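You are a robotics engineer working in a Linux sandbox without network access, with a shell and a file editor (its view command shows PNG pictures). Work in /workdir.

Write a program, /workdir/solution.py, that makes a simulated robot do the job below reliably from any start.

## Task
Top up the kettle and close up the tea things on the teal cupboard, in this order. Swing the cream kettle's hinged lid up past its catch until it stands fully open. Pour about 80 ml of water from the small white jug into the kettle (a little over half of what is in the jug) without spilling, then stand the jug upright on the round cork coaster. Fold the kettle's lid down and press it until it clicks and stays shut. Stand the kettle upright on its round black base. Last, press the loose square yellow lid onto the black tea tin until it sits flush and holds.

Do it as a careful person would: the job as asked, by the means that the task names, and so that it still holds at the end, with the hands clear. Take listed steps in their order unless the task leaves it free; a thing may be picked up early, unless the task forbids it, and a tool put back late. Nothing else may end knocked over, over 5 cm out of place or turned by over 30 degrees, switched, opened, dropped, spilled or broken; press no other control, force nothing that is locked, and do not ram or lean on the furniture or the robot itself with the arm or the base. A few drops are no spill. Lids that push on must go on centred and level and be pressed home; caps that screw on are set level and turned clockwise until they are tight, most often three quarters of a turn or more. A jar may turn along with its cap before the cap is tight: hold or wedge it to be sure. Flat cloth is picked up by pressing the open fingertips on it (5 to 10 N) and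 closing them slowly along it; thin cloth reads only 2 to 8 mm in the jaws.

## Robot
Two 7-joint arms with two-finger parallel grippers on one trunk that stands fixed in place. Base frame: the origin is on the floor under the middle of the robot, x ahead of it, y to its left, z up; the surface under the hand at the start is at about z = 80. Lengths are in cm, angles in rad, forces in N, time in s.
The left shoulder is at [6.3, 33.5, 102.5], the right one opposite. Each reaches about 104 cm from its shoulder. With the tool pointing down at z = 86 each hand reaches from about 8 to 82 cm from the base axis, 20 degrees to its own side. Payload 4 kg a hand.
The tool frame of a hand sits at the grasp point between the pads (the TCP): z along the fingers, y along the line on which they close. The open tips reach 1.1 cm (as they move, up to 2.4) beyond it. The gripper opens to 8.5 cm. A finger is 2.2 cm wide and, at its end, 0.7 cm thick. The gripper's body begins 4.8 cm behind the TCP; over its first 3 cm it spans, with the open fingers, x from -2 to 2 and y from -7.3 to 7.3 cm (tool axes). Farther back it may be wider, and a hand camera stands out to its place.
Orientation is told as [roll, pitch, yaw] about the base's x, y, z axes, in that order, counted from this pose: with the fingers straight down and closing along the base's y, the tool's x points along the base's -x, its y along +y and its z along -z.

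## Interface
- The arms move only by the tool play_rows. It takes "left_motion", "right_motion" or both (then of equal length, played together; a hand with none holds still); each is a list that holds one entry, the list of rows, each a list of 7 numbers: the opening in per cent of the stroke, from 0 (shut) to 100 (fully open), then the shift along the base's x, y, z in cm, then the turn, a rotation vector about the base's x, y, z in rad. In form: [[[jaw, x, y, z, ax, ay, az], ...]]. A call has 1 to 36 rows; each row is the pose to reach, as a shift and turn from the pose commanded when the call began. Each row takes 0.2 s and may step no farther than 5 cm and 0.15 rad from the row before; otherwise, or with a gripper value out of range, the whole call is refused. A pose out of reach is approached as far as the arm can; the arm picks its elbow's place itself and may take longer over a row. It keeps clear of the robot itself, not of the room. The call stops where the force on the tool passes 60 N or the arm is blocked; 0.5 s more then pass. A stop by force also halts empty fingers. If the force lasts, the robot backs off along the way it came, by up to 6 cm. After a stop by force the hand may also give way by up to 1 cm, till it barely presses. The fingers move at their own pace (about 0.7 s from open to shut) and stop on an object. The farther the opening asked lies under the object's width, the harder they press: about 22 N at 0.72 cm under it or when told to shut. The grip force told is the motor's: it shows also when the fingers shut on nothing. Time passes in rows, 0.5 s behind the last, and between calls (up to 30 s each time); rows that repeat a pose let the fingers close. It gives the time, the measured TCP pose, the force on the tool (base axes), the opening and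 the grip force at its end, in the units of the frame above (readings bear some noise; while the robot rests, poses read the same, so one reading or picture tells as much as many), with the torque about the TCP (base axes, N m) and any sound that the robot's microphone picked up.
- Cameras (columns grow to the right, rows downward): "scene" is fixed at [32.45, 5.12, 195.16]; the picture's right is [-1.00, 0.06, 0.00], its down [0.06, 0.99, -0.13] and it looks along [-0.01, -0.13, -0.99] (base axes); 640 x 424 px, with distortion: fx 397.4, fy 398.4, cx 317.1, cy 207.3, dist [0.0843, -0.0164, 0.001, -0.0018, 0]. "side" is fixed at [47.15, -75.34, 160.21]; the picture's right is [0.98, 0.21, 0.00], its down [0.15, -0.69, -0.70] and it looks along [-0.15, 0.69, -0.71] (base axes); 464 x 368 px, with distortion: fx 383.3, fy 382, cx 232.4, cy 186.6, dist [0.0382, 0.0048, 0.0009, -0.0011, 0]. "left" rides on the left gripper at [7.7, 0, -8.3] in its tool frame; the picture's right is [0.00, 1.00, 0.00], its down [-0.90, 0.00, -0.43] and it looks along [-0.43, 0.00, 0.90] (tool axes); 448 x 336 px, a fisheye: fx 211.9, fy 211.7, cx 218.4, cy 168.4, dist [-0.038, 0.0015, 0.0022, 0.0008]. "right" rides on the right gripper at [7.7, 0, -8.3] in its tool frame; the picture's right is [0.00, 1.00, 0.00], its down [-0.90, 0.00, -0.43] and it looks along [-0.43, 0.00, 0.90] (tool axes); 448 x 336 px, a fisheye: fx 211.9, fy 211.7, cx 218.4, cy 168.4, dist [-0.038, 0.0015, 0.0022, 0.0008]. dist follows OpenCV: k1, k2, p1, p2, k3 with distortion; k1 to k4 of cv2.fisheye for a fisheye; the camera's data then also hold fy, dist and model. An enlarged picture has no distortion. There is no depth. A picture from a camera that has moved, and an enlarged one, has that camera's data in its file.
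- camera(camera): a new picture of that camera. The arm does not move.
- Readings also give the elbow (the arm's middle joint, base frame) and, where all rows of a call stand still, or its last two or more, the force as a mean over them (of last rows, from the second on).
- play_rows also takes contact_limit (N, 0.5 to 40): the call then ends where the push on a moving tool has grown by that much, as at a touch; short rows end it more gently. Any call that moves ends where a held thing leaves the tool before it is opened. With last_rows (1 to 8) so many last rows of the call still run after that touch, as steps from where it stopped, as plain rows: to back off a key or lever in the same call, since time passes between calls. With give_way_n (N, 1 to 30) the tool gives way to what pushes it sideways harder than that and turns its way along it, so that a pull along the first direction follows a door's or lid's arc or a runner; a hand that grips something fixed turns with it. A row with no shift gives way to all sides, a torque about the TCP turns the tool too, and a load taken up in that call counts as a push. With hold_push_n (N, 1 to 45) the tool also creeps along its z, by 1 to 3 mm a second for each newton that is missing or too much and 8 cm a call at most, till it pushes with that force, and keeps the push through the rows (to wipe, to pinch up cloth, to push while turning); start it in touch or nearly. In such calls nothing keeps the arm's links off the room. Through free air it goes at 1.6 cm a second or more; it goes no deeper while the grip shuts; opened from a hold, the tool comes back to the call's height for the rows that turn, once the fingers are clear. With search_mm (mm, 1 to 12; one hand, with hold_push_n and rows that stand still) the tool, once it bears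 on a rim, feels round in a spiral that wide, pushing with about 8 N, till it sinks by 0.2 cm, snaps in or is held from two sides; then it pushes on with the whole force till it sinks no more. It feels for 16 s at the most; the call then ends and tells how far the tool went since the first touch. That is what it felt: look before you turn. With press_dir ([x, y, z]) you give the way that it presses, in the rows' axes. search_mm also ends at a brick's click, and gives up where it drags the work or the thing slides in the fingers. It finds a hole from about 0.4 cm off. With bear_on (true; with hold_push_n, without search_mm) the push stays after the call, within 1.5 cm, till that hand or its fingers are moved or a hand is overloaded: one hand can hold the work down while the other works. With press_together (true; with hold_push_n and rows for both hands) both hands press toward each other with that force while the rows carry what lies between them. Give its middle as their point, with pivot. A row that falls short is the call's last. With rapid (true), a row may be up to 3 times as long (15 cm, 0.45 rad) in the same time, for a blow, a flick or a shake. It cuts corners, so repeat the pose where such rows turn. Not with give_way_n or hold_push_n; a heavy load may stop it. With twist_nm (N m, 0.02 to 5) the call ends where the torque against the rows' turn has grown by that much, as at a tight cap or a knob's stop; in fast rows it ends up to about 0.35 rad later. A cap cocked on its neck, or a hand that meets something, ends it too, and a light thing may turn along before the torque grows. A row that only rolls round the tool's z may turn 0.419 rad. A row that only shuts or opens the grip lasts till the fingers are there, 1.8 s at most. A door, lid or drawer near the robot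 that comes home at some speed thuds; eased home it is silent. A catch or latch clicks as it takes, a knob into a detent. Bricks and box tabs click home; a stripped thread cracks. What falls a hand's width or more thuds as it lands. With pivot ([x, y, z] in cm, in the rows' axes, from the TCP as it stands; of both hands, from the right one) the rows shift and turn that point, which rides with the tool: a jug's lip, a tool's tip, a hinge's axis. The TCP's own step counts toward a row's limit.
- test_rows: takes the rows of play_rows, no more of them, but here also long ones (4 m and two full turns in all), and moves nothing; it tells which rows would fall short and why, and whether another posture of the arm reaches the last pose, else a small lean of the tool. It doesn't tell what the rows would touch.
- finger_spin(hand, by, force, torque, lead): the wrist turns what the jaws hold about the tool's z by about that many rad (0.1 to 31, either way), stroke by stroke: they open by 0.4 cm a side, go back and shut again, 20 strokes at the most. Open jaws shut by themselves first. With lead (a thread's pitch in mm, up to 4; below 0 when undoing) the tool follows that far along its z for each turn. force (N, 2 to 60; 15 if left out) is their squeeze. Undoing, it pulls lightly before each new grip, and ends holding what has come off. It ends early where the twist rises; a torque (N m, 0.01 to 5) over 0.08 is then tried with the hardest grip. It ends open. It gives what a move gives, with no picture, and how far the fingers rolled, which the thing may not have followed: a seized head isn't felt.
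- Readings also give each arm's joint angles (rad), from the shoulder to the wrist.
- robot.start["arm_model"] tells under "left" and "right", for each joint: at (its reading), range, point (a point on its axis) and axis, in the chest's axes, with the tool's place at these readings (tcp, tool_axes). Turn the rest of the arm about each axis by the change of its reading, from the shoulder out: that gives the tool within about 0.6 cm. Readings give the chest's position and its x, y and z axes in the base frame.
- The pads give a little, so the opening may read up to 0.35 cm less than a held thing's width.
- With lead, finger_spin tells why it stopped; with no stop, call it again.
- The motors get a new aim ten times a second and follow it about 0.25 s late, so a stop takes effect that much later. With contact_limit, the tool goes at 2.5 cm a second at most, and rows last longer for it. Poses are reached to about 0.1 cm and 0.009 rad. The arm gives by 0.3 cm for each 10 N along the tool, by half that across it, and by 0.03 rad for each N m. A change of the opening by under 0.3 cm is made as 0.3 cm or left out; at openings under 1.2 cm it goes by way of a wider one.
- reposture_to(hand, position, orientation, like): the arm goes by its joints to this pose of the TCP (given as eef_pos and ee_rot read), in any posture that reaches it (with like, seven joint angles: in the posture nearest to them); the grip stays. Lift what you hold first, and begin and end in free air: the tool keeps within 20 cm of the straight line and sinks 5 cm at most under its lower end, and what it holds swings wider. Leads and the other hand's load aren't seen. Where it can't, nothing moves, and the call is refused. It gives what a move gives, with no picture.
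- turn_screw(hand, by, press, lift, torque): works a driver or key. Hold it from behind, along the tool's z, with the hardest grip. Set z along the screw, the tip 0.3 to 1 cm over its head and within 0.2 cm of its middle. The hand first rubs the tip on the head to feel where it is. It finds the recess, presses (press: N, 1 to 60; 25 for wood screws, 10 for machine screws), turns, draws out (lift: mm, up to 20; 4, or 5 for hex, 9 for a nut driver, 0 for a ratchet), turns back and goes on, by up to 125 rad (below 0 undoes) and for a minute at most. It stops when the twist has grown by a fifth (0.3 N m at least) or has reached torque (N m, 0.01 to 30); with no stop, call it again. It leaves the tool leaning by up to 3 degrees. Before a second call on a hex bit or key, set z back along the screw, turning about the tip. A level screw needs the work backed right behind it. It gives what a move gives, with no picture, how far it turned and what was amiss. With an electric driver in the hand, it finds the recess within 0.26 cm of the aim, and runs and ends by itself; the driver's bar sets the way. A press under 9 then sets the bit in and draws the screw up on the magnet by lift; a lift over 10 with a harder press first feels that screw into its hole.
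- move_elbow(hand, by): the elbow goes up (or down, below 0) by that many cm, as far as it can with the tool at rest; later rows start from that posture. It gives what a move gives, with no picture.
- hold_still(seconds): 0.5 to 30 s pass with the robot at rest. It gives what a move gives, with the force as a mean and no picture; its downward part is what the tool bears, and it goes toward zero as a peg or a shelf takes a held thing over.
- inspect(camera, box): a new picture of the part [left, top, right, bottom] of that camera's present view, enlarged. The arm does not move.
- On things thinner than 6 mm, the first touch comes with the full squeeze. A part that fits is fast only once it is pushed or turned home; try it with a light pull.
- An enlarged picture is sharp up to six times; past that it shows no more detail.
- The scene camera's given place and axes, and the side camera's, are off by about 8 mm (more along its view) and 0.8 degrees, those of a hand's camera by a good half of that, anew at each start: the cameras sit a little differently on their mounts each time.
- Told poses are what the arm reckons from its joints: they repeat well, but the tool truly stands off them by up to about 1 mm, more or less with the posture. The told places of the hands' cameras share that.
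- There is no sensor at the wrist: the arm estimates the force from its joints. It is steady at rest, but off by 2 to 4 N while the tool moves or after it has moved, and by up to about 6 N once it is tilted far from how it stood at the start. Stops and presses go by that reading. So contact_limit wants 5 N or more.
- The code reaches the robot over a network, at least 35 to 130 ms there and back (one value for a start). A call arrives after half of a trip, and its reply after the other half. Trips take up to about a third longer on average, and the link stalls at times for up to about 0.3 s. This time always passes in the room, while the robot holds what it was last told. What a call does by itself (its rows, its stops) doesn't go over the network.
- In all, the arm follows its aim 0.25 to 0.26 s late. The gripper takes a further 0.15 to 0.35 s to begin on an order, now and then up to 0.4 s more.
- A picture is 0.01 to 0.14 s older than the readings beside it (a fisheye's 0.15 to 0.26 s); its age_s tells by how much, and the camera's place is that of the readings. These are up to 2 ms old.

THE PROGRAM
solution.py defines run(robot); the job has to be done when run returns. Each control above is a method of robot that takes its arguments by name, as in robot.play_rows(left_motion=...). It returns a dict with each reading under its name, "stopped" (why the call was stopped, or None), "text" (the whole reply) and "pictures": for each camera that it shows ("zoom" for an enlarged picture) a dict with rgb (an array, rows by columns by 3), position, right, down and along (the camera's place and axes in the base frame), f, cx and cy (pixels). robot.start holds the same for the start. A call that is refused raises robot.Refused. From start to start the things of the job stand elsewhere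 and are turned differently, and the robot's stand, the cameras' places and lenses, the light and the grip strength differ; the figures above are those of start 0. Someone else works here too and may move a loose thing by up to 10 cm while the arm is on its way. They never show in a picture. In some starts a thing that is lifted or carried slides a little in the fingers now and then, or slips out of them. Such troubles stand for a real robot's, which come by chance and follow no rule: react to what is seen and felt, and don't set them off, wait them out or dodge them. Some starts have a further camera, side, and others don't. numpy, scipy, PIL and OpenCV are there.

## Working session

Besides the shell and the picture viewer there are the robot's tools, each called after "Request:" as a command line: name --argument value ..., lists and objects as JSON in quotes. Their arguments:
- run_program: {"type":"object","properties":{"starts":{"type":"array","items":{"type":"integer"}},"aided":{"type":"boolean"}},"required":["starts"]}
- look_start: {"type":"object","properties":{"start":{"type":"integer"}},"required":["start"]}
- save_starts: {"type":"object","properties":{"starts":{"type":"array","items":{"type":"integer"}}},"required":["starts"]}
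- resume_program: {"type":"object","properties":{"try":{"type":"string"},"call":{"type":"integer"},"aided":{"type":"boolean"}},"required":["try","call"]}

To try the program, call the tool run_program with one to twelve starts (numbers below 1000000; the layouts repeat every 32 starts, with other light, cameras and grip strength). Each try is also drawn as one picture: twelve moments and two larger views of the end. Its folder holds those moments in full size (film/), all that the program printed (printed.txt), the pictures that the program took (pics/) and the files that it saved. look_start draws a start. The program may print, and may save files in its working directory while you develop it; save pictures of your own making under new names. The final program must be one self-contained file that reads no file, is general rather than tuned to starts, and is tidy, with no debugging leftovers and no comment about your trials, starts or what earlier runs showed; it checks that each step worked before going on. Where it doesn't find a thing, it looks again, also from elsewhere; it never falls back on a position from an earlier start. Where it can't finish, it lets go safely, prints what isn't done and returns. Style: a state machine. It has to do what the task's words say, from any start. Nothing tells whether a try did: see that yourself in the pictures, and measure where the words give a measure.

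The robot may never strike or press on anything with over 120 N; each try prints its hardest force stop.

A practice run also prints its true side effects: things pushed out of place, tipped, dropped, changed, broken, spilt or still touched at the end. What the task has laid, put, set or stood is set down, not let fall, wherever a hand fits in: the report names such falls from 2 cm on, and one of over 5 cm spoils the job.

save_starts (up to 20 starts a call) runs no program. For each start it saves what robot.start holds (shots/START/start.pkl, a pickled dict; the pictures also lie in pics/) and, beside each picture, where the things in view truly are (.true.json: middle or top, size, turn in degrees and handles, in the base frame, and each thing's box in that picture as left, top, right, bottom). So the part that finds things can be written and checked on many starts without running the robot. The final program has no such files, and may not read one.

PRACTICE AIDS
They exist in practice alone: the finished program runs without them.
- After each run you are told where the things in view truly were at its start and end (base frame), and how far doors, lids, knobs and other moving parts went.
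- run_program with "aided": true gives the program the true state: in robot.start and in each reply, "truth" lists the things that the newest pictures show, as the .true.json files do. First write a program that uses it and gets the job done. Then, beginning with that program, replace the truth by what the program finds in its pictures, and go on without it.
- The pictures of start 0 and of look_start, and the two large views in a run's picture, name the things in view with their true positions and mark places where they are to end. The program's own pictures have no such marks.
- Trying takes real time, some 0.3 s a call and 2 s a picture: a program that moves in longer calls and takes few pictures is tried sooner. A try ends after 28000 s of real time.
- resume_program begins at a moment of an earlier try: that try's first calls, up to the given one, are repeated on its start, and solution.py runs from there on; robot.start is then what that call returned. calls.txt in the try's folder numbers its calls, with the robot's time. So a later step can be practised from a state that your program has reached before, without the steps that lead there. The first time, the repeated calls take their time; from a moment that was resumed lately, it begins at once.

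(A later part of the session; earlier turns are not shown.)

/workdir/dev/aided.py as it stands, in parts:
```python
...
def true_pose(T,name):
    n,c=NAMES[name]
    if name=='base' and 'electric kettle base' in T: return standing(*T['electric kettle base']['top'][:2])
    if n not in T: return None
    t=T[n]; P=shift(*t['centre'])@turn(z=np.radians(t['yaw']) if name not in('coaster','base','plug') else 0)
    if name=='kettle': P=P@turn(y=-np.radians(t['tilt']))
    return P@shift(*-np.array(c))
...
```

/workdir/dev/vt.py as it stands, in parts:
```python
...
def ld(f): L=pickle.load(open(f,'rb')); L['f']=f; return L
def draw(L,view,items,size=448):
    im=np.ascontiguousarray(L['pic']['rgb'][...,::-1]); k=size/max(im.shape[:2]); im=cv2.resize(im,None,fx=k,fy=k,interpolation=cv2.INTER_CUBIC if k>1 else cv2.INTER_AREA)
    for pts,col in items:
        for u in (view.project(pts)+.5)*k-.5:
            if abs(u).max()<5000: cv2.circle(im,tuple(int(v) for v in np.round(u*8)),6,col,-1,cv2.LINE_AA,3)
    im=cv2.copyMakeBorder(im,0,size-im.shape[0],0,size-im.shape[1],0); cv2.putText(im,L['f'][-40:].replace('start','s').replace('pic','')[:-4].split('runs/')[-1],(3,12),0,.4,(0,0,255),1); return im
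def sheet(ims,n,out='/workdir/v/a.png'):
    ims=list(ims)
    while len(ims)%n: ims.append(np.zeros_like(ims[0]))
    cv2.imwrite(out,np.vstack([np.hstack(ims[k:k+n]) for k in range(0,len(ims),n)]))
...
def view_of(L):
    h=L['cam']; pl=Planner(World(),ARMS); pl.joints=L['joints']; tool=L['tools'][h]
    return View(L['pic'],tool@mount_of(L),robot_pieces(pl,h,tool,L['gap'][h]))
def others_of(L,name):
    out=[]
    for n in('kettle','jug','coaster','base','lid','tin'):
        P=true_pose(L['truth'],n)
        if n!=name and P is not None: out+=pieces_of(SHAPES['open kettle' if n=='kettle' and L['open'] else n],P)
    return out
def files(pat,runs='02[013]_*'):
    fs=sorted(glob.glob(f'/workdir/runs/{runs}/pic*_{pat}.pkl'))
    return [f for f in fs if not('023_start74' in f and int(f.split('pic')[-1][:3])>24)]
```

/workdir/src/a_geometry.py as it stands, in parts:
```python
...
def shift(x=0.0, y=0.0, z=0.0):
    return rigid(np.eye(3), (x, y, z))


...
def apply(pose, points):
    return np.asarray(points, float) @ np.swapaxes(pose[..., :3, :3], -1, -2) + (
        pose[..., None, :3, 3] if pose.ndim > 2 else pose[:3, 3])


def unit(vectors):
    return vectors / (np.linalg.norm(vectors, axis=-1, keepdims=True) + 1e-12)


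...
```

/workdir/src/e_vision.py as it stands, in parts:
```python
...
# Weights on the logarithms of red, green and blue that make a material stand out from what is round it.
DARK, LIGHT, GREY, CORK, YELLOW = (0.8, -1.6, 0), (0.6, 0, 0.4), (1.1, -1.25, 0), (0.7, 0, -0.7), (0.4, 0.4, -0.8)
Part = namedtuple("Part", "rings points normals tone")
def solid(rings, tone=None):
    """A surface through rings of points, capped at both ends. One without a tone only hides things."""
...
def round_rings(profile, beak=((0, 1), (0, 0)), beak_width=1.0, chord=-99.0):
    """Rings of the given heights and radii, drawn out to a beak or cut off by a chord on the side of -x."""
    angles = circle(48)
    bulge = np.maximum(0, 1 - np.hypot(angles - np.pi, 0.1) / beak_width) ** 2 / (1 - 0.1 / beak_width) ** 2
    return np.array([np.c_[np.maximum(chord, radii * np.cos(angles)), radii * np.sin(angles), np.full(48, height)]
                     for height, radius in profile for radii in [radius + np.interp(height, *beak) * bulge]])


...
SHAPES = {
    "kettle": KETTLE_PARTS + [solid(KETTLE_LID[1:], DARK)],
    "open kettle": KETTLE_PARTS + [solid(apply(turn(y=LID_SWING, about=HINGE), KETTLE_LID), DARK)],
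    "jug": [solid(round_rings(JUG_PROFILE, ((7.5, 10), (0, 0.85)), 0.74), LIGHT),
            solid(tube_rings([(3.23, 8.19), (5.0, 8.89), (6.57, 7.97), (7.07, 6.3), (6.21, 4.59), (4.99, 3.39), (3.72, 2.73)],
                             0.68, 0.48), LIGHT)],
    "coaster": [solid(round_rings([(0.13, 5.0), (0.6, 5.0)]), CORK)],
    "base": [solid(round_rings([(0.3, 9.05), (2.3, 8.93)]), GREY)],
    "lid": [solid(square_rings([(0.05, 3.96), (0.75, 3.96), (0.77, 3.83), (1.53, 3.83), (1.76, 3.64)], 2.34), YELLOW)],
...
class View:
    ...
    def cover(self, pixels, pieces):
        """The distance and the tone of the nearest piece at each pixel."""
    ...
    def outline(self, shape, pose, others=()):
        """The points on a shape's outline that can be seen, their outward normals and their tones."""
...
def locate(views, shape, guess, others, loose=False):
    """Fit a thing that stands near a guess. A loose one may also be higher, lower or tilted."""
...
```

```bash
cd /workdir; cat dev/aided.py dev/run_aided.py dev/vt.py dev/t_meas.py
```

```text
# development stand-in for the Eyes, working from the truth
import pickle, time, sys
np.set_printoptions(precision=2,suppress=True,linewidth=200)
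def pp(P): return '(%.1f %.1f %.1f y%.0f t%.0f)'%(P[0,3],P[1,3],P[2,3],np.degrees(yaw_of(P)),np.degrees(tilt_of(P)))
NAMES=dict(kettle=('kettle',(3.1,0,9.8)),jug=('milk jug',(1.8,0,5)),coaster=('coaster',(0,0,.3)),base=('kettle base',(0,0,1.13)),tin=('tea tin',(0,0,5.63)),lid=('lid',(0,0,.9)),timer=('kitchen timer',(0,0,1.7)),spoon=('teaspoon',(0,0,.7)),plug=('kettle plug',(0,0,0)))
def true_pose(T,name):
    n,c=NAMES[name]
    if name=='base' and 'electric kettle base' in T: return standing(*T['electric kettle base']['top'][:2])
    if n not in T: return None
    t=T[n]; P=shift(*t['centre'])@turn(z=np.radians(t['yaw']) if name not in('coaster','base','plug') else 0)
    if name=='kettle': P=P@turn(y=-np.radians(t['tilt']))
    return P@shift(*-np.array(c))
def fit_mount(views,tool,mount): return mount
class TruthEyes(Eyes):
    def __init__(s,world,planner,controls):
        super().__init__(world,planner,controls); s.c=controls; s.truth={t['name']:t for t in controls.robot.start['truth']}; s.n=0; s.carried=set(); s.off=OFFSET(s.truth)
        call=controls.call
        def spy(control,**a):
            r=call(control,**a)
            for t in r.get('truth') or []:
                o=s.truth.get(t['name']); s.truth[t['name']]=t
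                if o and 'centre' in t and t['name'] in [v[0] for k,v in NAMES.items() if k!=s.job.held] and t['name'] not in s.carried and np.linalg.norm(np.subtract(o['centre'],t['centre']))>.8: print('     MOVED',t['name'],o['centre'],o.get('yaw'),t['centre'],t.get('yaw'),'t',s.c.readings['time_s'])
                s.carried.discard(t['name'])
            if s.job.held: s.carried.add(NAMES[s.job.held][0])
            for l in r['text'].split('\n'):
                if control!='move_elbow' and not l.startswith(('left_','right_','chest','time_s','truth')) and 'joints allow' not in l and 'so far' not in l and control not in('camera','inspect') and l.strip(): print('     ~',l[:150])
            if control in('camera','inspect'): s.pic=(a['camera'],list(r['pictures'].values())[0])
            return r
        controls.call=spy
    def keep(s,tag,**more):
        cam,p=s.pic
        pickle.dump(dict(cam=cam,pic=p,tag=tag,tools={h:s.c.pose(h) for h in SIDES},gap={h:s.c.gap(h) for h in SIDES},joints=dict(s.planner.joints),truth=dict(s.truth),poses=dict(s.world.poses),open=s.world.kettle_open,state=s.job.state,**more),open('pic%03d_%s.pkl'%(s.n,tag),'wb')); s.n+=1
    def shot(s,cam,tag=None):
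        s.c.call('camera',camera=cam)
        if tag: s.keep(tag)
    def picture(s,hand):
        v=super().picture(hand); s.keep('survey'); return v
    def calibrate(s,hand):
        for box in PAD_BOXES: s.enlarge(hand,box); s.keep('finger')
    def take_stock(s,views):
        s.shot('scene','scene'); o=s.off; s.world.wall=68.1+o[0]
        s.world.poses.update(timer=standing(57+o[0],38+o[1]),spoon=standing(35+o[0],37+o[1]),plug=standing(68.3+o[0],-46+o[1],0,98))
        for n in NAMES:
            P=true_pose(s.truth,n)
            if P is not None and n!='plug': s.world.poses[n]=P
    def measure(s,name,view,guess,held=False):
        if name=='kettle': s.world.kettle_open=s.truth['kettle lid']['now']>60
        kind=sys._getframe(2).f_code.co_name; s.keep(('held' if held else kind)+'_'+name,guess=guess)
        P=true_pose(s.truth,name); c=NAMES[name][1]; d=apply(P,c)-apply(guess,c); a=np.degrees(yaw_of(inverse(guess)@P))
        if np.linalg.norm(d)>.5 or abs(a)>4: print('   held' if held else '   see',name,'off',d,'yaw %.0f'%a,'tilt',s.truth.get(NAMES[name][0],{}).get('tilt'),'t',s.c.readings['time_s'])
        if name=='tin' and kind=='correction':
            r=np.random.default_rng(int(P[0,3]*100)); e=r.choice([.1,.2,.3])*unit(r.normal(size=2)); a=r.choice([-2,0,2]); print('   tin error',e,a); P=P@shift(*e)@turn(z=np.radians(a))
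        return P
def OFFSET(T):
    for n,p in(('lid',(46,27)),('kitchen timer',(57,38)),('teaspoon',(35,37)),('kettle plug',(66.8,-46))):
        if n in T: return np.array(T[n]['centre'][:2])-p
    return np.zeros(2)
Eyes=TruthEyes
PlainJob,plain_run=Job,run
class Job(PlainJob):
    def __init__(s,robot):
        super().__init__(robot); s.eyes.job=s; s.log=[]; globals()['JOB']=s
        for n in 'survey arrange open_lid take_jug pour set_jug centre_jug close_lid move_kettle centre_kettle set_lid press_lid'.split():
            def w(f=getattr(s,n),n=n): s.state=n; s.log.append('%s@%.0f'%(n,s.controls.readings['time_s'])); return f()
            setattr(s,n,w)
def run(robot):
    try: plain_run(robot)
    finally: open('log.txt','w').write(' '.join(JOB.log))
    JOB.eyes.shot('scene'); print(JOB.state,{n:pp(true_pose(JOB.eyes.truth,n)) for n in('kettle','base','jug','coaster','lid','tin')},JOB.eyes.truth['lid']['tilt'],JOB.eyes.truth['kettle lid']['now'])
# offline vision test helpers
import sys,os,glob,pickle,time
import numpy as np, cv2
np.set_printoptions(precision=2,suppress=True,linewidth=200)
exec(''.join(open(f).read() for f in sorted(glob.glob('/workdir/src/[a-h]_*.py'))))
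_a=open('/workdir/dev/aided.py').read(); exec(_a[_a.index('def pp('):_a.index('def fit_mount' if 'def fit_mount' in _a else 'class TruthEyes')])
_s=pickle.load(open(glob.glob('/workdir/shots/*/start.pkl')[0],'rb'))
ARMS={h:Arm(_s['arm_model'][h],np.array(_s['chest position'])) for h in SIDES}
def ld(f): L=pickle.load(open(f,'rb')); L['f']=f; return L
def draw(L,view,items,size=448):
    im=np.ascontiguousarray(L['pic']['rgb'][...,::-1]); k=size/max(im.shape[:2]); im=cv2.resize(im,None,fx=k,fy=k,interpolation=cv2.INTER_CUBIC if k>1 else cv2.INTER_AREA)
    for pts,col in items:
        for u in (view.project(pts)+.5)*k-.5:
            if abs(u).max()<5000: cv2.circle(im,tuple(int(v) for v in np.round(u*8)),6,col,-1,cv2.LINE_AA,3)
    im=cv2.copyMakeBorder(im,0,size-im.shape[0],0,size-im.shape[1],0); cv2.putText(im,L['f'][-40:].replace('start','s').replace('pic','')[:-4].split('runs/')[-1],(3,12),0,.4,(0,0,255),1); return im
def sheet(ims,n,out='/workdir/v/a.png'):
    ims=list(ims)
    while len(ims)%n: ims.append(np.zeros_like(ims[0]))
    cv2.imwrite(out,np.vstack([np.hstack(ims[k:k+n]) for k in range(0,len(ims),n)]))
MOUNTS=pickle.load(open('/workdir/v/mounts.pkl','rb')) if os.path.exists('/workdir/v/mounts.pkl') else {}
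def mount_of(L):
    d=os.path.dirname(L['f']); k=(os.path.basename(d),L['cam'])
    if k not in MOUNTS:
        l=[x for x in map(ld,sorted(glob.glob(d+'/pic*finger.pkl'))) if x['cam']==L['cam']]; tool=l[0]['tools'][L['cam']]
        MOUNTS[k]=fit_mount([View(x['pic'],tool@CAMERA_MOUNT) for x in l],tool,CAMERA_MOUNT)
    return MOUNTS[k]
def view_of(L):
    h=L['cam']; pl=Planner(World(),ARMS); pl.joints=L['joints']; tool=L['tools'][h]
    return View(L['pic'],tool@mount_of(L),robot_pieces(pl,h,tool,L['gap'][h]))
def others_of(L,name):
    out=[]
    for n in('kettle','jug','coaster','base','lid','tin'):
        P=true_pose(L['truth'],n)
        if n!=name and P is not None: out+=pieces_of(SHAPES['open kettle' if n=='kettle' and L['open'] else n],P)
    return out
def files(pat,runs='02[013]_*'):
    fs=sorted(glob.glob(f'/workdir/runs/{runs}/pic*_{pat}.pkl'))
    return [f for f in fs if not('023_start74' in f and int(f.split('pic')[-1][:3])>24)]
exec(open('/workdir/dev/vt.py').read())
rng=np.random.default_rng(0); ims=[]
for pat in sys.argv[1:]:
    name=pat.split('_')[-1]; R=[]; N=[]; t0=time.time()
    for f in files(pat,os.environ.get('RUNS','02[013]_*')):
        L=ld(f); v=view_of(L); P=true_pose(L['truth'],name); S=SHAPES['open kettle' if name=='kettle' and L['open'] else name]; O=others_of(L,name); c=NAMES[name][1]
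        if name=='tin' and true_pose(L['truth'],'lid')[2,3]<90.6 and true_pose(L['truth'],'lid')[2,3]>85: continue
        if pat=='study_base' and true_pose(L['truth'],'kettle')[2,3]>81: continue
        if 'held' in pat:
            G=L['guess']; S=SHAPES['held jug'] if name=='jug' and not os.environ.get('PLAIN') else S; F=locate_held([v],S,G,L['tools'][L['cam']],*dict(kettle=(.22,.015),jug=(.1,.09),lid=(.08,.015))[name]); O=[]
        else:
            G=shift(*rng.normal(0,.6,2))@standing(*P[:2,3],yaw_of(P)+rng.normal(0,.08),P[2,3]); loose=P[2,3]>81
            F=locate([v],S,G,O,loose)
            for _ in range(2): N.append(locate([v],S,shift(*rng.uniform(4,10)*unit(rng.normal(size=2)))@G,O,loose).support)
        e=apply(F.pose,c)-apply(P,c); a=np.degrees(yaw_of(inverse(P)@F.pose)) if name not in('base','coaster') else 0; tt=L['truth'].get(NAMES[name][0],{}).get('tilt',0); dt=np.degrees(tilt_of(F.pose))-tt
        R.append([np.linalg.norm(e[:2]),abs(e[2]),abs(a),abs(dt),F.support,F.count])
        if R[-1][0]>float(os.environ.get('TH',.45)) or abs(e[2])>.6 or abs(a)>4 or abs(dt)>4 or F.support<.4:
            im=draw(L,v,[(apply(F.pose,v.outline(S,F.pose,O)[0]),(0,0,255))],360); cv2.putText(im,'%.2f %s y%.0f t%.0f/%.0f'%(F.support,e,a,dt,tt),(3,26),0,.42,(255,0,0),1); ims.append(im)
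    R=np.array(R); print('%-18s n%3d'%(pat,len(R)),'xy,z,yaw,tilt med',np.median(R[:,:4],0),'p90',np.percentile(R[:,:4],90,0),'max',R[:,:4].max(0),'sup',np.percentile(R[:,4],[0,10,50]),'cnt',R[:,5].min(),'neg',np.percentile(N,[50,90,100]) if N else '','%.2fs'%((time.time()-t0)/(len(R)+len(N))))
print(len(ims))
if ims: sheet(ims[:20],5)
```

```bash
cd /workdir; export OMP_NUM_THREADS=1; cat dev/t_shape.py; ls runs/023_start66/ | head -60 | tr '\n' ' '; time python dev/t_meas.py study_lid correction_lid held_lid set_lid_lid study_tin correction_tin
```

```text
exec(open('/workdir/dev/vt.py').read())
from scipy.spatial import cKDTree
def raw(view,shape,pose):
    sh=View.cover,View.frames,np.unique; View.cover=lambda s,p,o:(np.full(p.shape[:2],np.inf),np.zeros(p.shape[:2]+(3,))); View.frames=lambda s,p:np.ones(len(p),bool); np.unique=lambda c,**k:(0,np.arange(len(c))); global pieces_of; po=pieces_of; pieces_of=lambda *a:[]
    try: p,n,t=view.outline(shape,pose)
    finally: View.cover,View.frames,np.unique=sh; pieces_of=po
    uv=view.project(apply(pose,p)); e=apply(inverse(pose),view.eye)
    al=unit(view.project(apply(pose,p+.01*unit(np.cross(n,p-e))))-uv); o=view.project(apply(pose,p+.01*n))-uv; o=unit(o-al*(o*al).sum(1,keepdims=True))
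    return p,uv,o
def tune(build,x0,sig,data,rounds):
    x0=np.array(x0,float); x=x0.copy(); sig=np.array(sig,float)*np.ones(len(x0))
    for reach,free in rounds:
        H=np.diag(1/sig**2); g=(x-x0)/sig**2; S=build(x); Sd=[build(x+.03*d) for d in np.eye(len(x))]; sup=[]
        for L,v,key,P,O,lw in data:
            if free: P=fit([v],S[key],P,shift(*P[:3,3]),lw,O,reaches=(.3,.2)).pose
            o=v.outline(S[key],P,O)
            if len(o[0])<10: continue
            px,nn,st=v.edges(o,P,reach)
            def res(Sx):
                p,uv,n=raw(v,Sx[key],P); i=cKDTree(np.c_[p,n]).query(np.c_[o[0],unit(nn)])[1]
                return ((uv[i]-px)*n[i]).sum(1)*np.linalg.norm(nn,axis=1)
            r=res(S); J=np.array([(res(s)-r)/.03 for s in Sd]); bad=abs(J).max(0)>2.5; st=st*~bad; J[:,bad]=0; s=reach/3
            w=(st/.15-.3).clip(0,1)/(1+(r/s)**2)**2/s**2*.1; H+=J*w@J.T; g+=J*w@r; sup.append(((st>.15)&(abs(r)<.1)).mean())
        x=x-np.linalg.solve(H,g); print(reach,free,'%.3f'%np.mean(sup),x,flush=True)
    return x
def gather(name,pats,step=1,lw=(.1,.1,.02,0,0,.015)):
    D=[]
    for pat in pats:
        for f in files(pat)[::step]:
            L=ld(f); t=L['truth'].get(NAMES[name][0],{})
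            if t.get('tilt',0)>1: continue
            if name=='base' and np.linalg.norm((true_pose(L['truth'],'kettle')-true_pose(L['truth'],'base'))[:2,3])<0: continue
            if name=='tin' and true_pose(L['truth'],'lid')[2,3]>85: continue
            D.append((L,view_of(L),'open kettle' if name=='kettle' and L['open'] else name,true_pose(L['truth'],name),others_of(L,name),lw))
    print(len(D)); return D
def path(P,x):
    P=np.array(P,float); t=unit(np.gradient(P,axis=0)); return P+np.c_[t[:,1],-t[:,0]]*x[:,None]
R=[(.6,0),(.4,0),(.3,0),(.25,1),(.2,1),(.15,1),(.15,1),(.15,1),(.15,1),(.15,1)]
if __name__=='__main__':
  if sys.argv[1]=='kettle':
    HP=[(6.8,18),(8.7,18),(10.6,17.7),(11.75,16.2),(12.1,13),(12.4,9.5),(12.2,6.3),(11.1,4.8),(9.7,4.5),(8,4.2)]
    def build(x):
        z0,r0,r1,r2,r3,zt,bk,bw,lz0,lr,lz1,ch,d1,d2,sz,sr,hw,ht,hx,hz=x[:20]
        hs=np.linspace(z0,zt,16); rs=CubicSpline(np.linspace(z0,zt,4),(r0,r1,r2,r3))(hs)
        parts=[solid(round_rings(list(zip(hs,rs)),((15.5,19.7),(0,bk)),bw),LIGHT),solid(round_rings([(x[30],x[31]),(x[30]+.02,x[31])],((0,1),(x[32],x[32])),x[33]),DARK),solid(tube_rings(path(HP,x[20:30]),hw,ht),DARK)]
        top=[(lz0,lr),(lz1,lr),(d1,4.6),(d2,2.0)]
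        return {'kettle':parts+[solid(round_rings(top,chord=ch),DARK)],'open kettle':parts+[solid(apply(turn(y=LID_SWING,about=(hx,0,hz)),round_rings([(sz,sr)]+top,chord=ch)),DARK)]}
    x=tune(build,[1.1,7.83,7.32,6.63,5.95,19.78,2.1,.75,19.86,5.85,20.2,-4.1,20.7,21.,19.3,5.2,1.12,1.2,6.15,20.]+[0]*10+[19.6,5.55,1.9,.75],.4,gather('kettle',['study_kettle','correction_kettle'],1),R); print(path(HP,x[20:30]).tolist())
  if sys.argv[1]=='jug':
    HP=[(3.2,8.3),(5,8.8),(6.6,8),(7.1,6.3),(6.5,4.4),(5.1,3.2),(3.7,2.8)]; hs=[p[0] for p in JUG_PROFILE]
    def build(x):
        pr=list(zip(hs[:-2]+[x[13],x[14]],x[:13]))
        return {'jug':[solid(round_rings(pr,((7.5,10),(0,x[15])),x[16]),LIGHT),solid(tube_rings(path(HP,x[19:]),x[17],x[18]),LIGHT)]}
    x=tune(build,[p[1] for p in JUG_PROFILE]+[9.85,10,.9,1,.6,.5]+[0]*7,[.1]*15+[.4]*11,gather('jug',['study_jug','correction_jug','reach_jug']),R); print(path(HP,x[19:]).tolist())
  if sys.argv[1]=='rest':
    tune(lambda x:{'coaster':[solid(round_rings([(x[0],x[1]),(.6,x[2])]),CORK)]},[.1,5,5],.1,gather('coaster',['coaster']),R[2:])
    tune(lambda x:{'base':[solid(round_rings([(.3,x[0]),(x[1],x[2]),(2.3,x[3])]),DARK)]},[9.1,1.5,9.1,8.95],.3,gather('base',['base']),R[1:])
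    tune(lambda x:{'lid':[solid(square_rings([(0.05,x[0]),(x[1],x[0]),(x[1]+.02,x[3]),(x[2],x[3]),(x[6],x[4])],x[5]),YELLOW)]},[3.95,.3,1.55,3.8,3.6,2.4,1.8],.2,gather('lid',['study_lid','correction_lid','reach_lid','set_lid_lid']),R[1:])
    tune(lambda x:{'tin':[solid(square_rings([(x[0]-.02,x[1]),(x[0],x[1])],x[2]),DARK),solid(square_rings([(0,3.7),(9.5,3.7)],2.8))]},[11.25,3.56,2.3],[.03,.2,.3],gather('tin',['study_tin']),R[1:])
calls.txt film film.png log.txt pic000_finger.pkl pic001_finger.pkl pic002_survey.pkl pic003_survey.pkl pic004_finger.pkl pic005_finger.pkl pic006_survey.pkl pic007_survey.pkl pic008_scene.pkl pic009_study_jug.pkl pic010_study_kettle.pkl pic011_correction_kettle.pkl pic012_study_jug.pkl pic013_study_kettle.pkl pic014_correction_jug.pkl pic015_held_jug.pkl pic016_held_jug.pkl pic017_study_jug.pkl pic018_study_kettle.pkl pic019_correction_kettle.pkl pic020_study_kettle.pkl pic021_study_coaster.pkl pic022_correction_jug.pkl pic023_held_jug.pkl pic024_correction_kettle.pkl pic025_held_jug.pkl pic026_held_jug.pkl pic027_held_jug.pkl pic028_study_jug.pkl pic029_centre_jug_coaster.pkl pic030_correction_kettle.pkl pic031_study_kettle.pkl pic032_study_base.pkl pic033_correction_kettle.pkl pic034_held_kettle.pkl pic035_held_kettle.pkl pic036_study_kettle.pkl pic037_centre_kettle_base.pkl pic038_study_tin.pkl pic039_study_lid.pkl pic040_correction_lid.pkl pic041_held_lid.pkl pic042_correction_tin.pkl pic043_held_lid.pkl pic044_set_lid_lid.pkl pic045_study_lid.pkl pics printed.txt solution.py study_lid          n 38 xy,z,yaw,tilt med [0.18 0.06 0.44 0.61] p90 [ 0.31  0.17  1.43 12.38] max [ 0.35  0.2   3.09 12.89] sup [0.48 0.67 0.8 ] cnt 60.0 neg [0.05 0.41 0.97] 0.04s
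correction_lid     n 13 xy,z,yaw,tilt med [0.14 0.   0.56 0.  ] p90 [ 0.31  0.13  1.41 12.62] max [ 0.64  0.25  1.61 12.9 ] sup [0.56 0.8  0.88] cnt 81.0 neg [0.1  0.35 0.93] 0.04s
held_lid           n 38 xy,z,yaw,tilt med [0.1  0.05 0.11 0.85] p90 [ 0.17  0.2   0.46 12.21] max [ 0.22  0.37  0.84 12.87] sup [0.54 0.67 0.8 ] cnt 65.0 neg  0.01s
set_lid_lid        n 19 xy,z,yaw,tilt med [ 0.13  0.03  0.65 10.93] p90 [ 0.36  0.17  2.11 12.39] max [ 0.47  0.25  2.54 12.45] sup [0.58 0.67 0.81] cnt 83.0 neg [0.11 0.8  0.98] 0.05s
study_tin          n 14 xy,z,yaw,tilt med [0.11 0.   0.29 0.  ] p90 [0.18 0.   0.76 0.  ] max [0.19 0.   1.17 0.  ] sup [0.94 0.96 0.99] cnt 64.0 neg [0.36 0.65 1.  ] 0.03s
correction_tin     n 13 xy,z,yaw,tilt med [0.77 0.   4.5  0.  ] p90 [ 2.85  0.   17.01  0.  ] max [ 3.68  0.   19.44  0.  ] sup [0.  0.  0.4] cnt 0.0 neg [0.06 0.43 0.86] 0.02s
43
real	0m12.024s
user	0m11.451s
sys	0m0.798s
```

View /workdir/v/a.png

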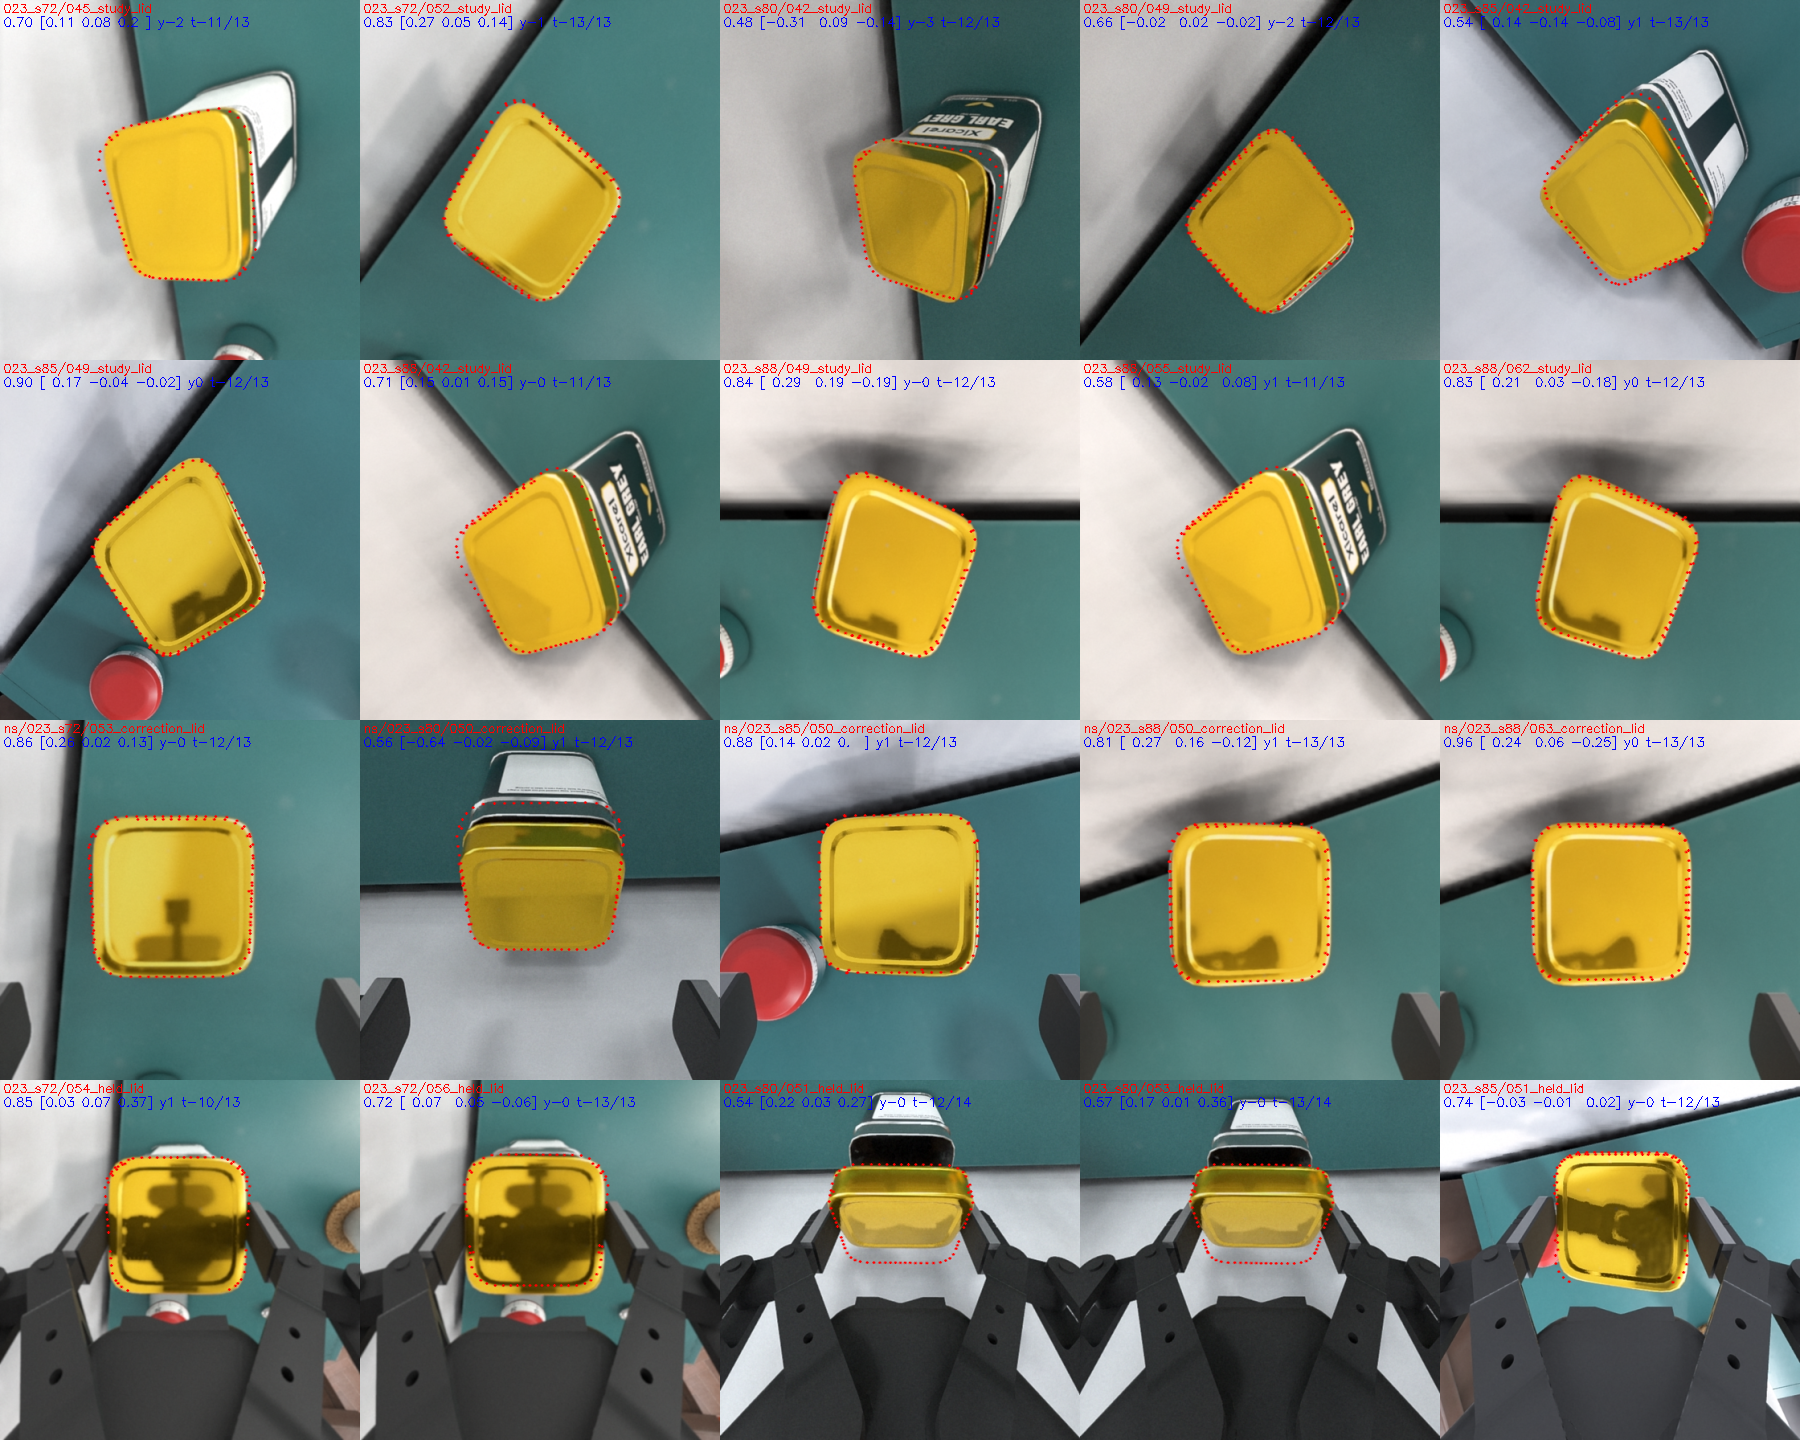

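```bash
cd /workdir; export OMP_NUM_THREADS=1; cat > dev/x1.py <<'E'
exec(open('/workdir/dev/vt.py').read())
ims=[]
for f in files('centre_kettle_base')[:20:2]+files('study_base')[:10:2]:
    L=ld(f); v=view_of(L); P=true_pose(L['truth'],'base'); O=others_of(L,'base')
    ims.append(draw(L,v,[(apply(P,v.outline(SHAPES['base'],P,O)[0]),(0,0,255))],380))
sheet(ims,5)
E
python dev/x1.py
```

```text
(no output)
```

View /workdir/v/a.png

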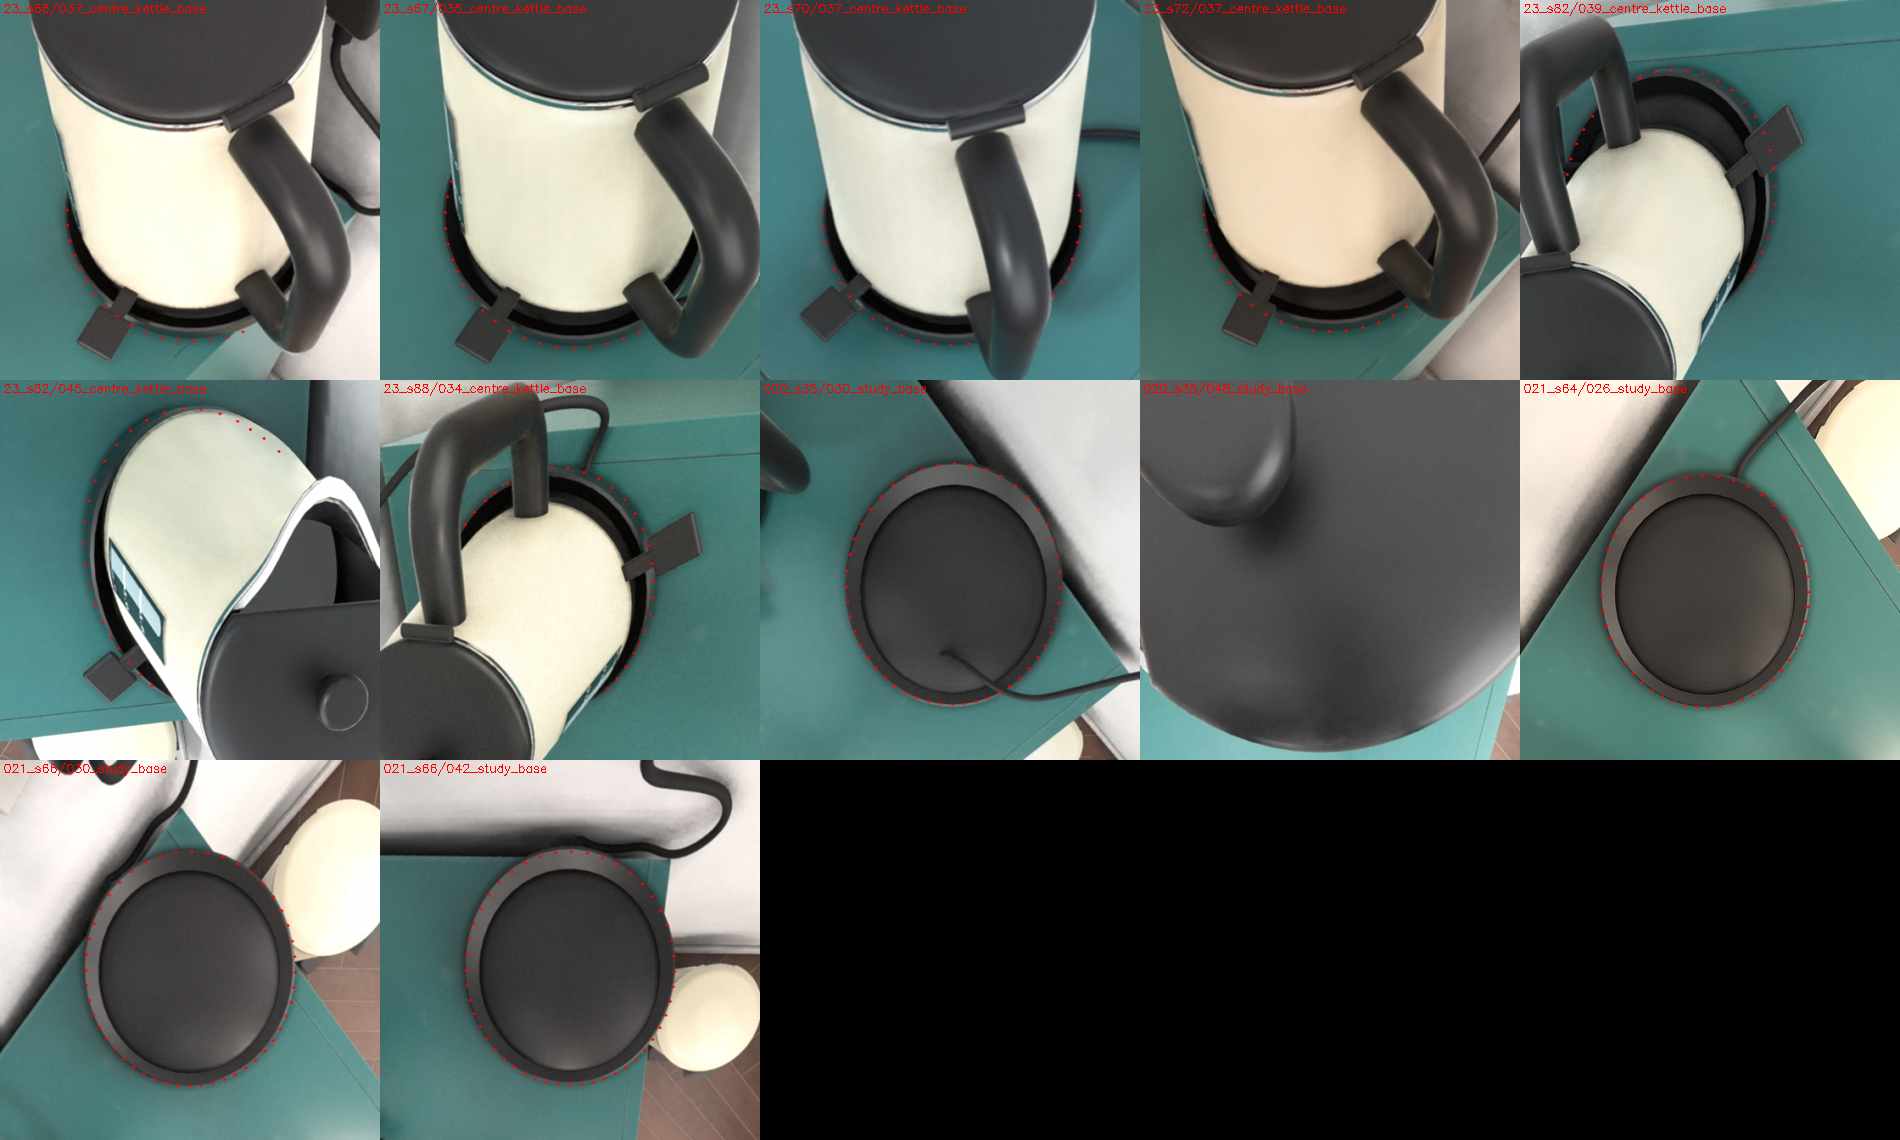

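```bash
cd /workdir; export OMP_NUM_THREADS=1; cat > dev/x1.py <<'E'
exec(open('/workdir/dev/vt.py').read())
D=[]
for pat in('centre_kettle_base','study_base'):
  for f in files(pat):
    L=ld(f); K=true_pose(L['truth'],'kettle')
    if pat=='study_base' and K[2,3]>81: continue
    D.append((pat,L,view_of(L),true_pose(L['truth'],'base'),others_of(L,'base')))
for tone in((1.1,-1.25,0),(1.6,-1.6,0),(2,-2,0),(2.2,-2.0,0),(2,-2.2,0),(1.6,-2.0,0),(2.5,-2.5,0),(2.5,-1.7,-.8)):
  for r0,z0 in((9.05,.3),(8.95,.5)):
    S=[solid(round_rings([(z0,r0),(2.3,8.93)]),tone)]; rng=np.random.default_rng(0); R={}
    for pat,L,v,P,O in D:
        F=locate([v],S,shift(*rng.normal(0,.6,2))@P,O); d=(F.pose-P)[:2,3]; away=unit(P[:2,3]-v.eye[:2])
        R.setdefault(pat,[]).append([np.linalg.norm(d),d@away,F.support])
    print(tone,r0,*['%s: err %s away %.2f sup %s'%(k[:6],np.percentile(np.array(r)[:,0],[50,90,100]),np.median(np.array(r)[:,1]),np.percentile(np.array(r)[:,2],[0,50])) for k,r in R.items()])
E
python dev/x1.py
```

```text
(1.1, -1.25, 0) 9.05 centre: err [0.52 0.69 0.72] away 0.50 sup [0.42 0.73] study_: err [0.18 0.25 0.29] away -0.09 sup [0.42 0.59]
(1.1, -1.25, 0) 8.95 centre: err [0.35 0.52 0.84] away 0.23 sup [0.34 0.76] study_: err [0.18 0.25 0.29] away -0.09 sup [0.42 0.59]
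(1.6, -1.6, 0) 9.05 centre: err [0.25 0.61 0.76] away 0.22 sup [0.56 0.75] study_: err [0.14 0.24 0.27] away -0.08 sup [0.12 0.56]
(1.6, -1.6, 0) 8.95 centre: err [0.26 0.47 0.55] away 0.17 sup [0.46 0.73] study_: err [0.14 0.24 0.27] away -0.08 sup [0.12 0.56]
(2, -2, 0) 9.05 centre: err [0.26 0.6  0.76] away 0.20 sup [0.57 0.76] study_: err [0.15 0.25 0.27] away -0.08 sup [0.38 0.56]
(2, -2, 0) 8.95 centre: err [0.23 0.48 0.51] away 0.09 sup [0.58 0.76] study_: err [0.15 0.25 0.27] away -0.08 sup [0.38 0.56]
(2.2, -2.0, 0) 9.05 centre: err [0.23 0.51 1.58] away 0.13 sup [0.19 0.72] study_: err [0.14 0.23 0.28] away -0.05 sup [0.   0.57]
(2.2, -2.0, 0) 8.95 centre: err [0.22 0.41 0.48] away 0.08 sup [0.67 0.74] study_: err [0.14 0.23 0.28] away -0.05 sup [0.   0.57]
(2, -2.2, 0) 9.05 centre: err [0.26 0.56 0.72] away 0.22 sup [0.57 0.75] study_: err [0.19 0.25 0.99] away -0.08 sup [0.   0.56]
(2, -2.2, 0) 8.95 centre: err [0.29 0.52 0.64] away 0.16 sup [0.57 0.79] study_: err [0.19 0.25 0.99] away -0.08 sup [0.   0.56]
(1.6, -2.0, 0) 9.05 centre: err [0.56 0.86 1.01] away 0.56 sup [0.5  0.83] study_: err [0.15 0.24 0.28] away -0.06 sup [0.25 0.63]
(1.6, -2.0, 0) 8.95 centre: err [0.51 0.72 0.86] away 0.41 sup [0.61 0.82] study_: err [0.15 0.24 0.28] away -0.06 sup [0.25 0.63]
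(2.5, -2.5, 0) 9.05 centre: err [0.27 0.54 0.64] away 0.19 sup [0.57 0.73] study_: err [0.14 0.26 0.28] away -0.05 sup [0.   0.56]
(2.5, -2.5, 0) 8.95 centre: err [0.19 0.39 0.47] away 0.04 sup [0.54 0.73] study_: err [0.14 0.26 0.28] away -0.05 sup [0.   0.56]
(2.5, -1.7, -0.8) 9.05 centre: err [0.26 0.46 0.61] away 0.19 sup [0.62 0.74] study_: err [0.16 0.26 0.28] away -0.04 sup [0.   0.48]
(2.5, -1.7, -0.8) 8.95 centre: err [0.22 0.46 0.53] away 0.04 sup [0.63 0.73] study_: err [0.16 0.26 0.28] away -0.04 sup [0.   0.48]
```

```bash
cd /workdir; export OMP_NUM_THREADS=1; python - <<'E'
import re
s=open('src/e_vision.py').read()
s=s.replace("DARK, LIGHT, GREY, CORK, YELLOW = (0.8, -1.6, 0), (0.6, 0, 0.4), (1.1, -1.25, 0),","DARK, LIGHT, GREY, CORK, YELLOW = (0.8, -1.6, 0), (0.6, 0, 0.4), (2, -2, 0),")
s=s.replace('''    "base": [solid(round_rings([(0.3, 9.05), (2.3, 8.93)]), GREY)],''','''    "base": [solid(round_rings([(0.3, 9.05), (2.3, 8.93)]), DARK)],
    "laden base": [solid(round_rings([(0.5, 8.95), (2.3, 8.93)]), GREY)],''')
open('src/e_vision.py','w').write(s)
E
python dev/t_meas.py study_base
cat > dev/x1.py <<'E'
exec(open('/workdir/dev/vt.py').read())
ims=[]
for r in('023_start66','023_start76','023_start85'):
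  for f in files('survey',r)[:4]:
    L=ld(f); v=view_of(L); it=[]
    for n in('kettle','jug','coaster','base','lid','tin'):
        P=true_pose(L['truth'],n)
        if P is not None: it.append((apply(P,v.outline(SHAPES[n],P,others_of(L,n))[0]),(0,0,255)))
    im=draw(L,v,it,448)[:336]
    g=np.stack(np.meshgrid(np.arange(448),np.arange(336)),-1).astype(float); m=np.isfinite(v.cover(g,[])[0]).astype(np.uint8)
    cv2.drawContours(im,cv2.findContours(m,cv2.RETR_LIST,cv2.CHAIN_APPROX_NONE)[0],-1,(0,255,0),1); ims.append(im)
sheet(ims,4)
E
python dev/x1.py; ls runs | tr '\n' ' '
```

```text
study_base         n 19 xy,z,yaw,tilt med [0.2 0.  0.  0. ] p90 [0.28 0.   0.   2.  ] max [0.32 0.   0.   2.  ] sup [0.02 0.6  0.76] cnt 48.0 neg [0.05 0.12 0.82] 0.03s
1
003_start0 004_start25 005_start25 006_start5 007_start5 008_start0 009_start0 010_start0 011_start0 012_start1 012_start10 012_start14 012_start19 012_start2 012_start21 012_start22 012_start24 012_start3 012_start4 012_start5 012_start8 013_start0 014_start0 014_start1 015_start14 015_start16 016_start16 017_start14 017_start16 017_start25 017_start3 018_start10 018_start16 018_start17 018_start18 018_start3 018_start8 019_start25 020_start35 020_start41 021_start64 021_start65 021_start66 021_start68 021_start69 021_start70 021_start71 021_start74 021_start75 021_start76 022_start69 023_start66 023_start67 023_start70 023_start72 023_start74 023_start76 023_start80 023_start82 023_start85 023_start88 024_start74 025_start74 
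```

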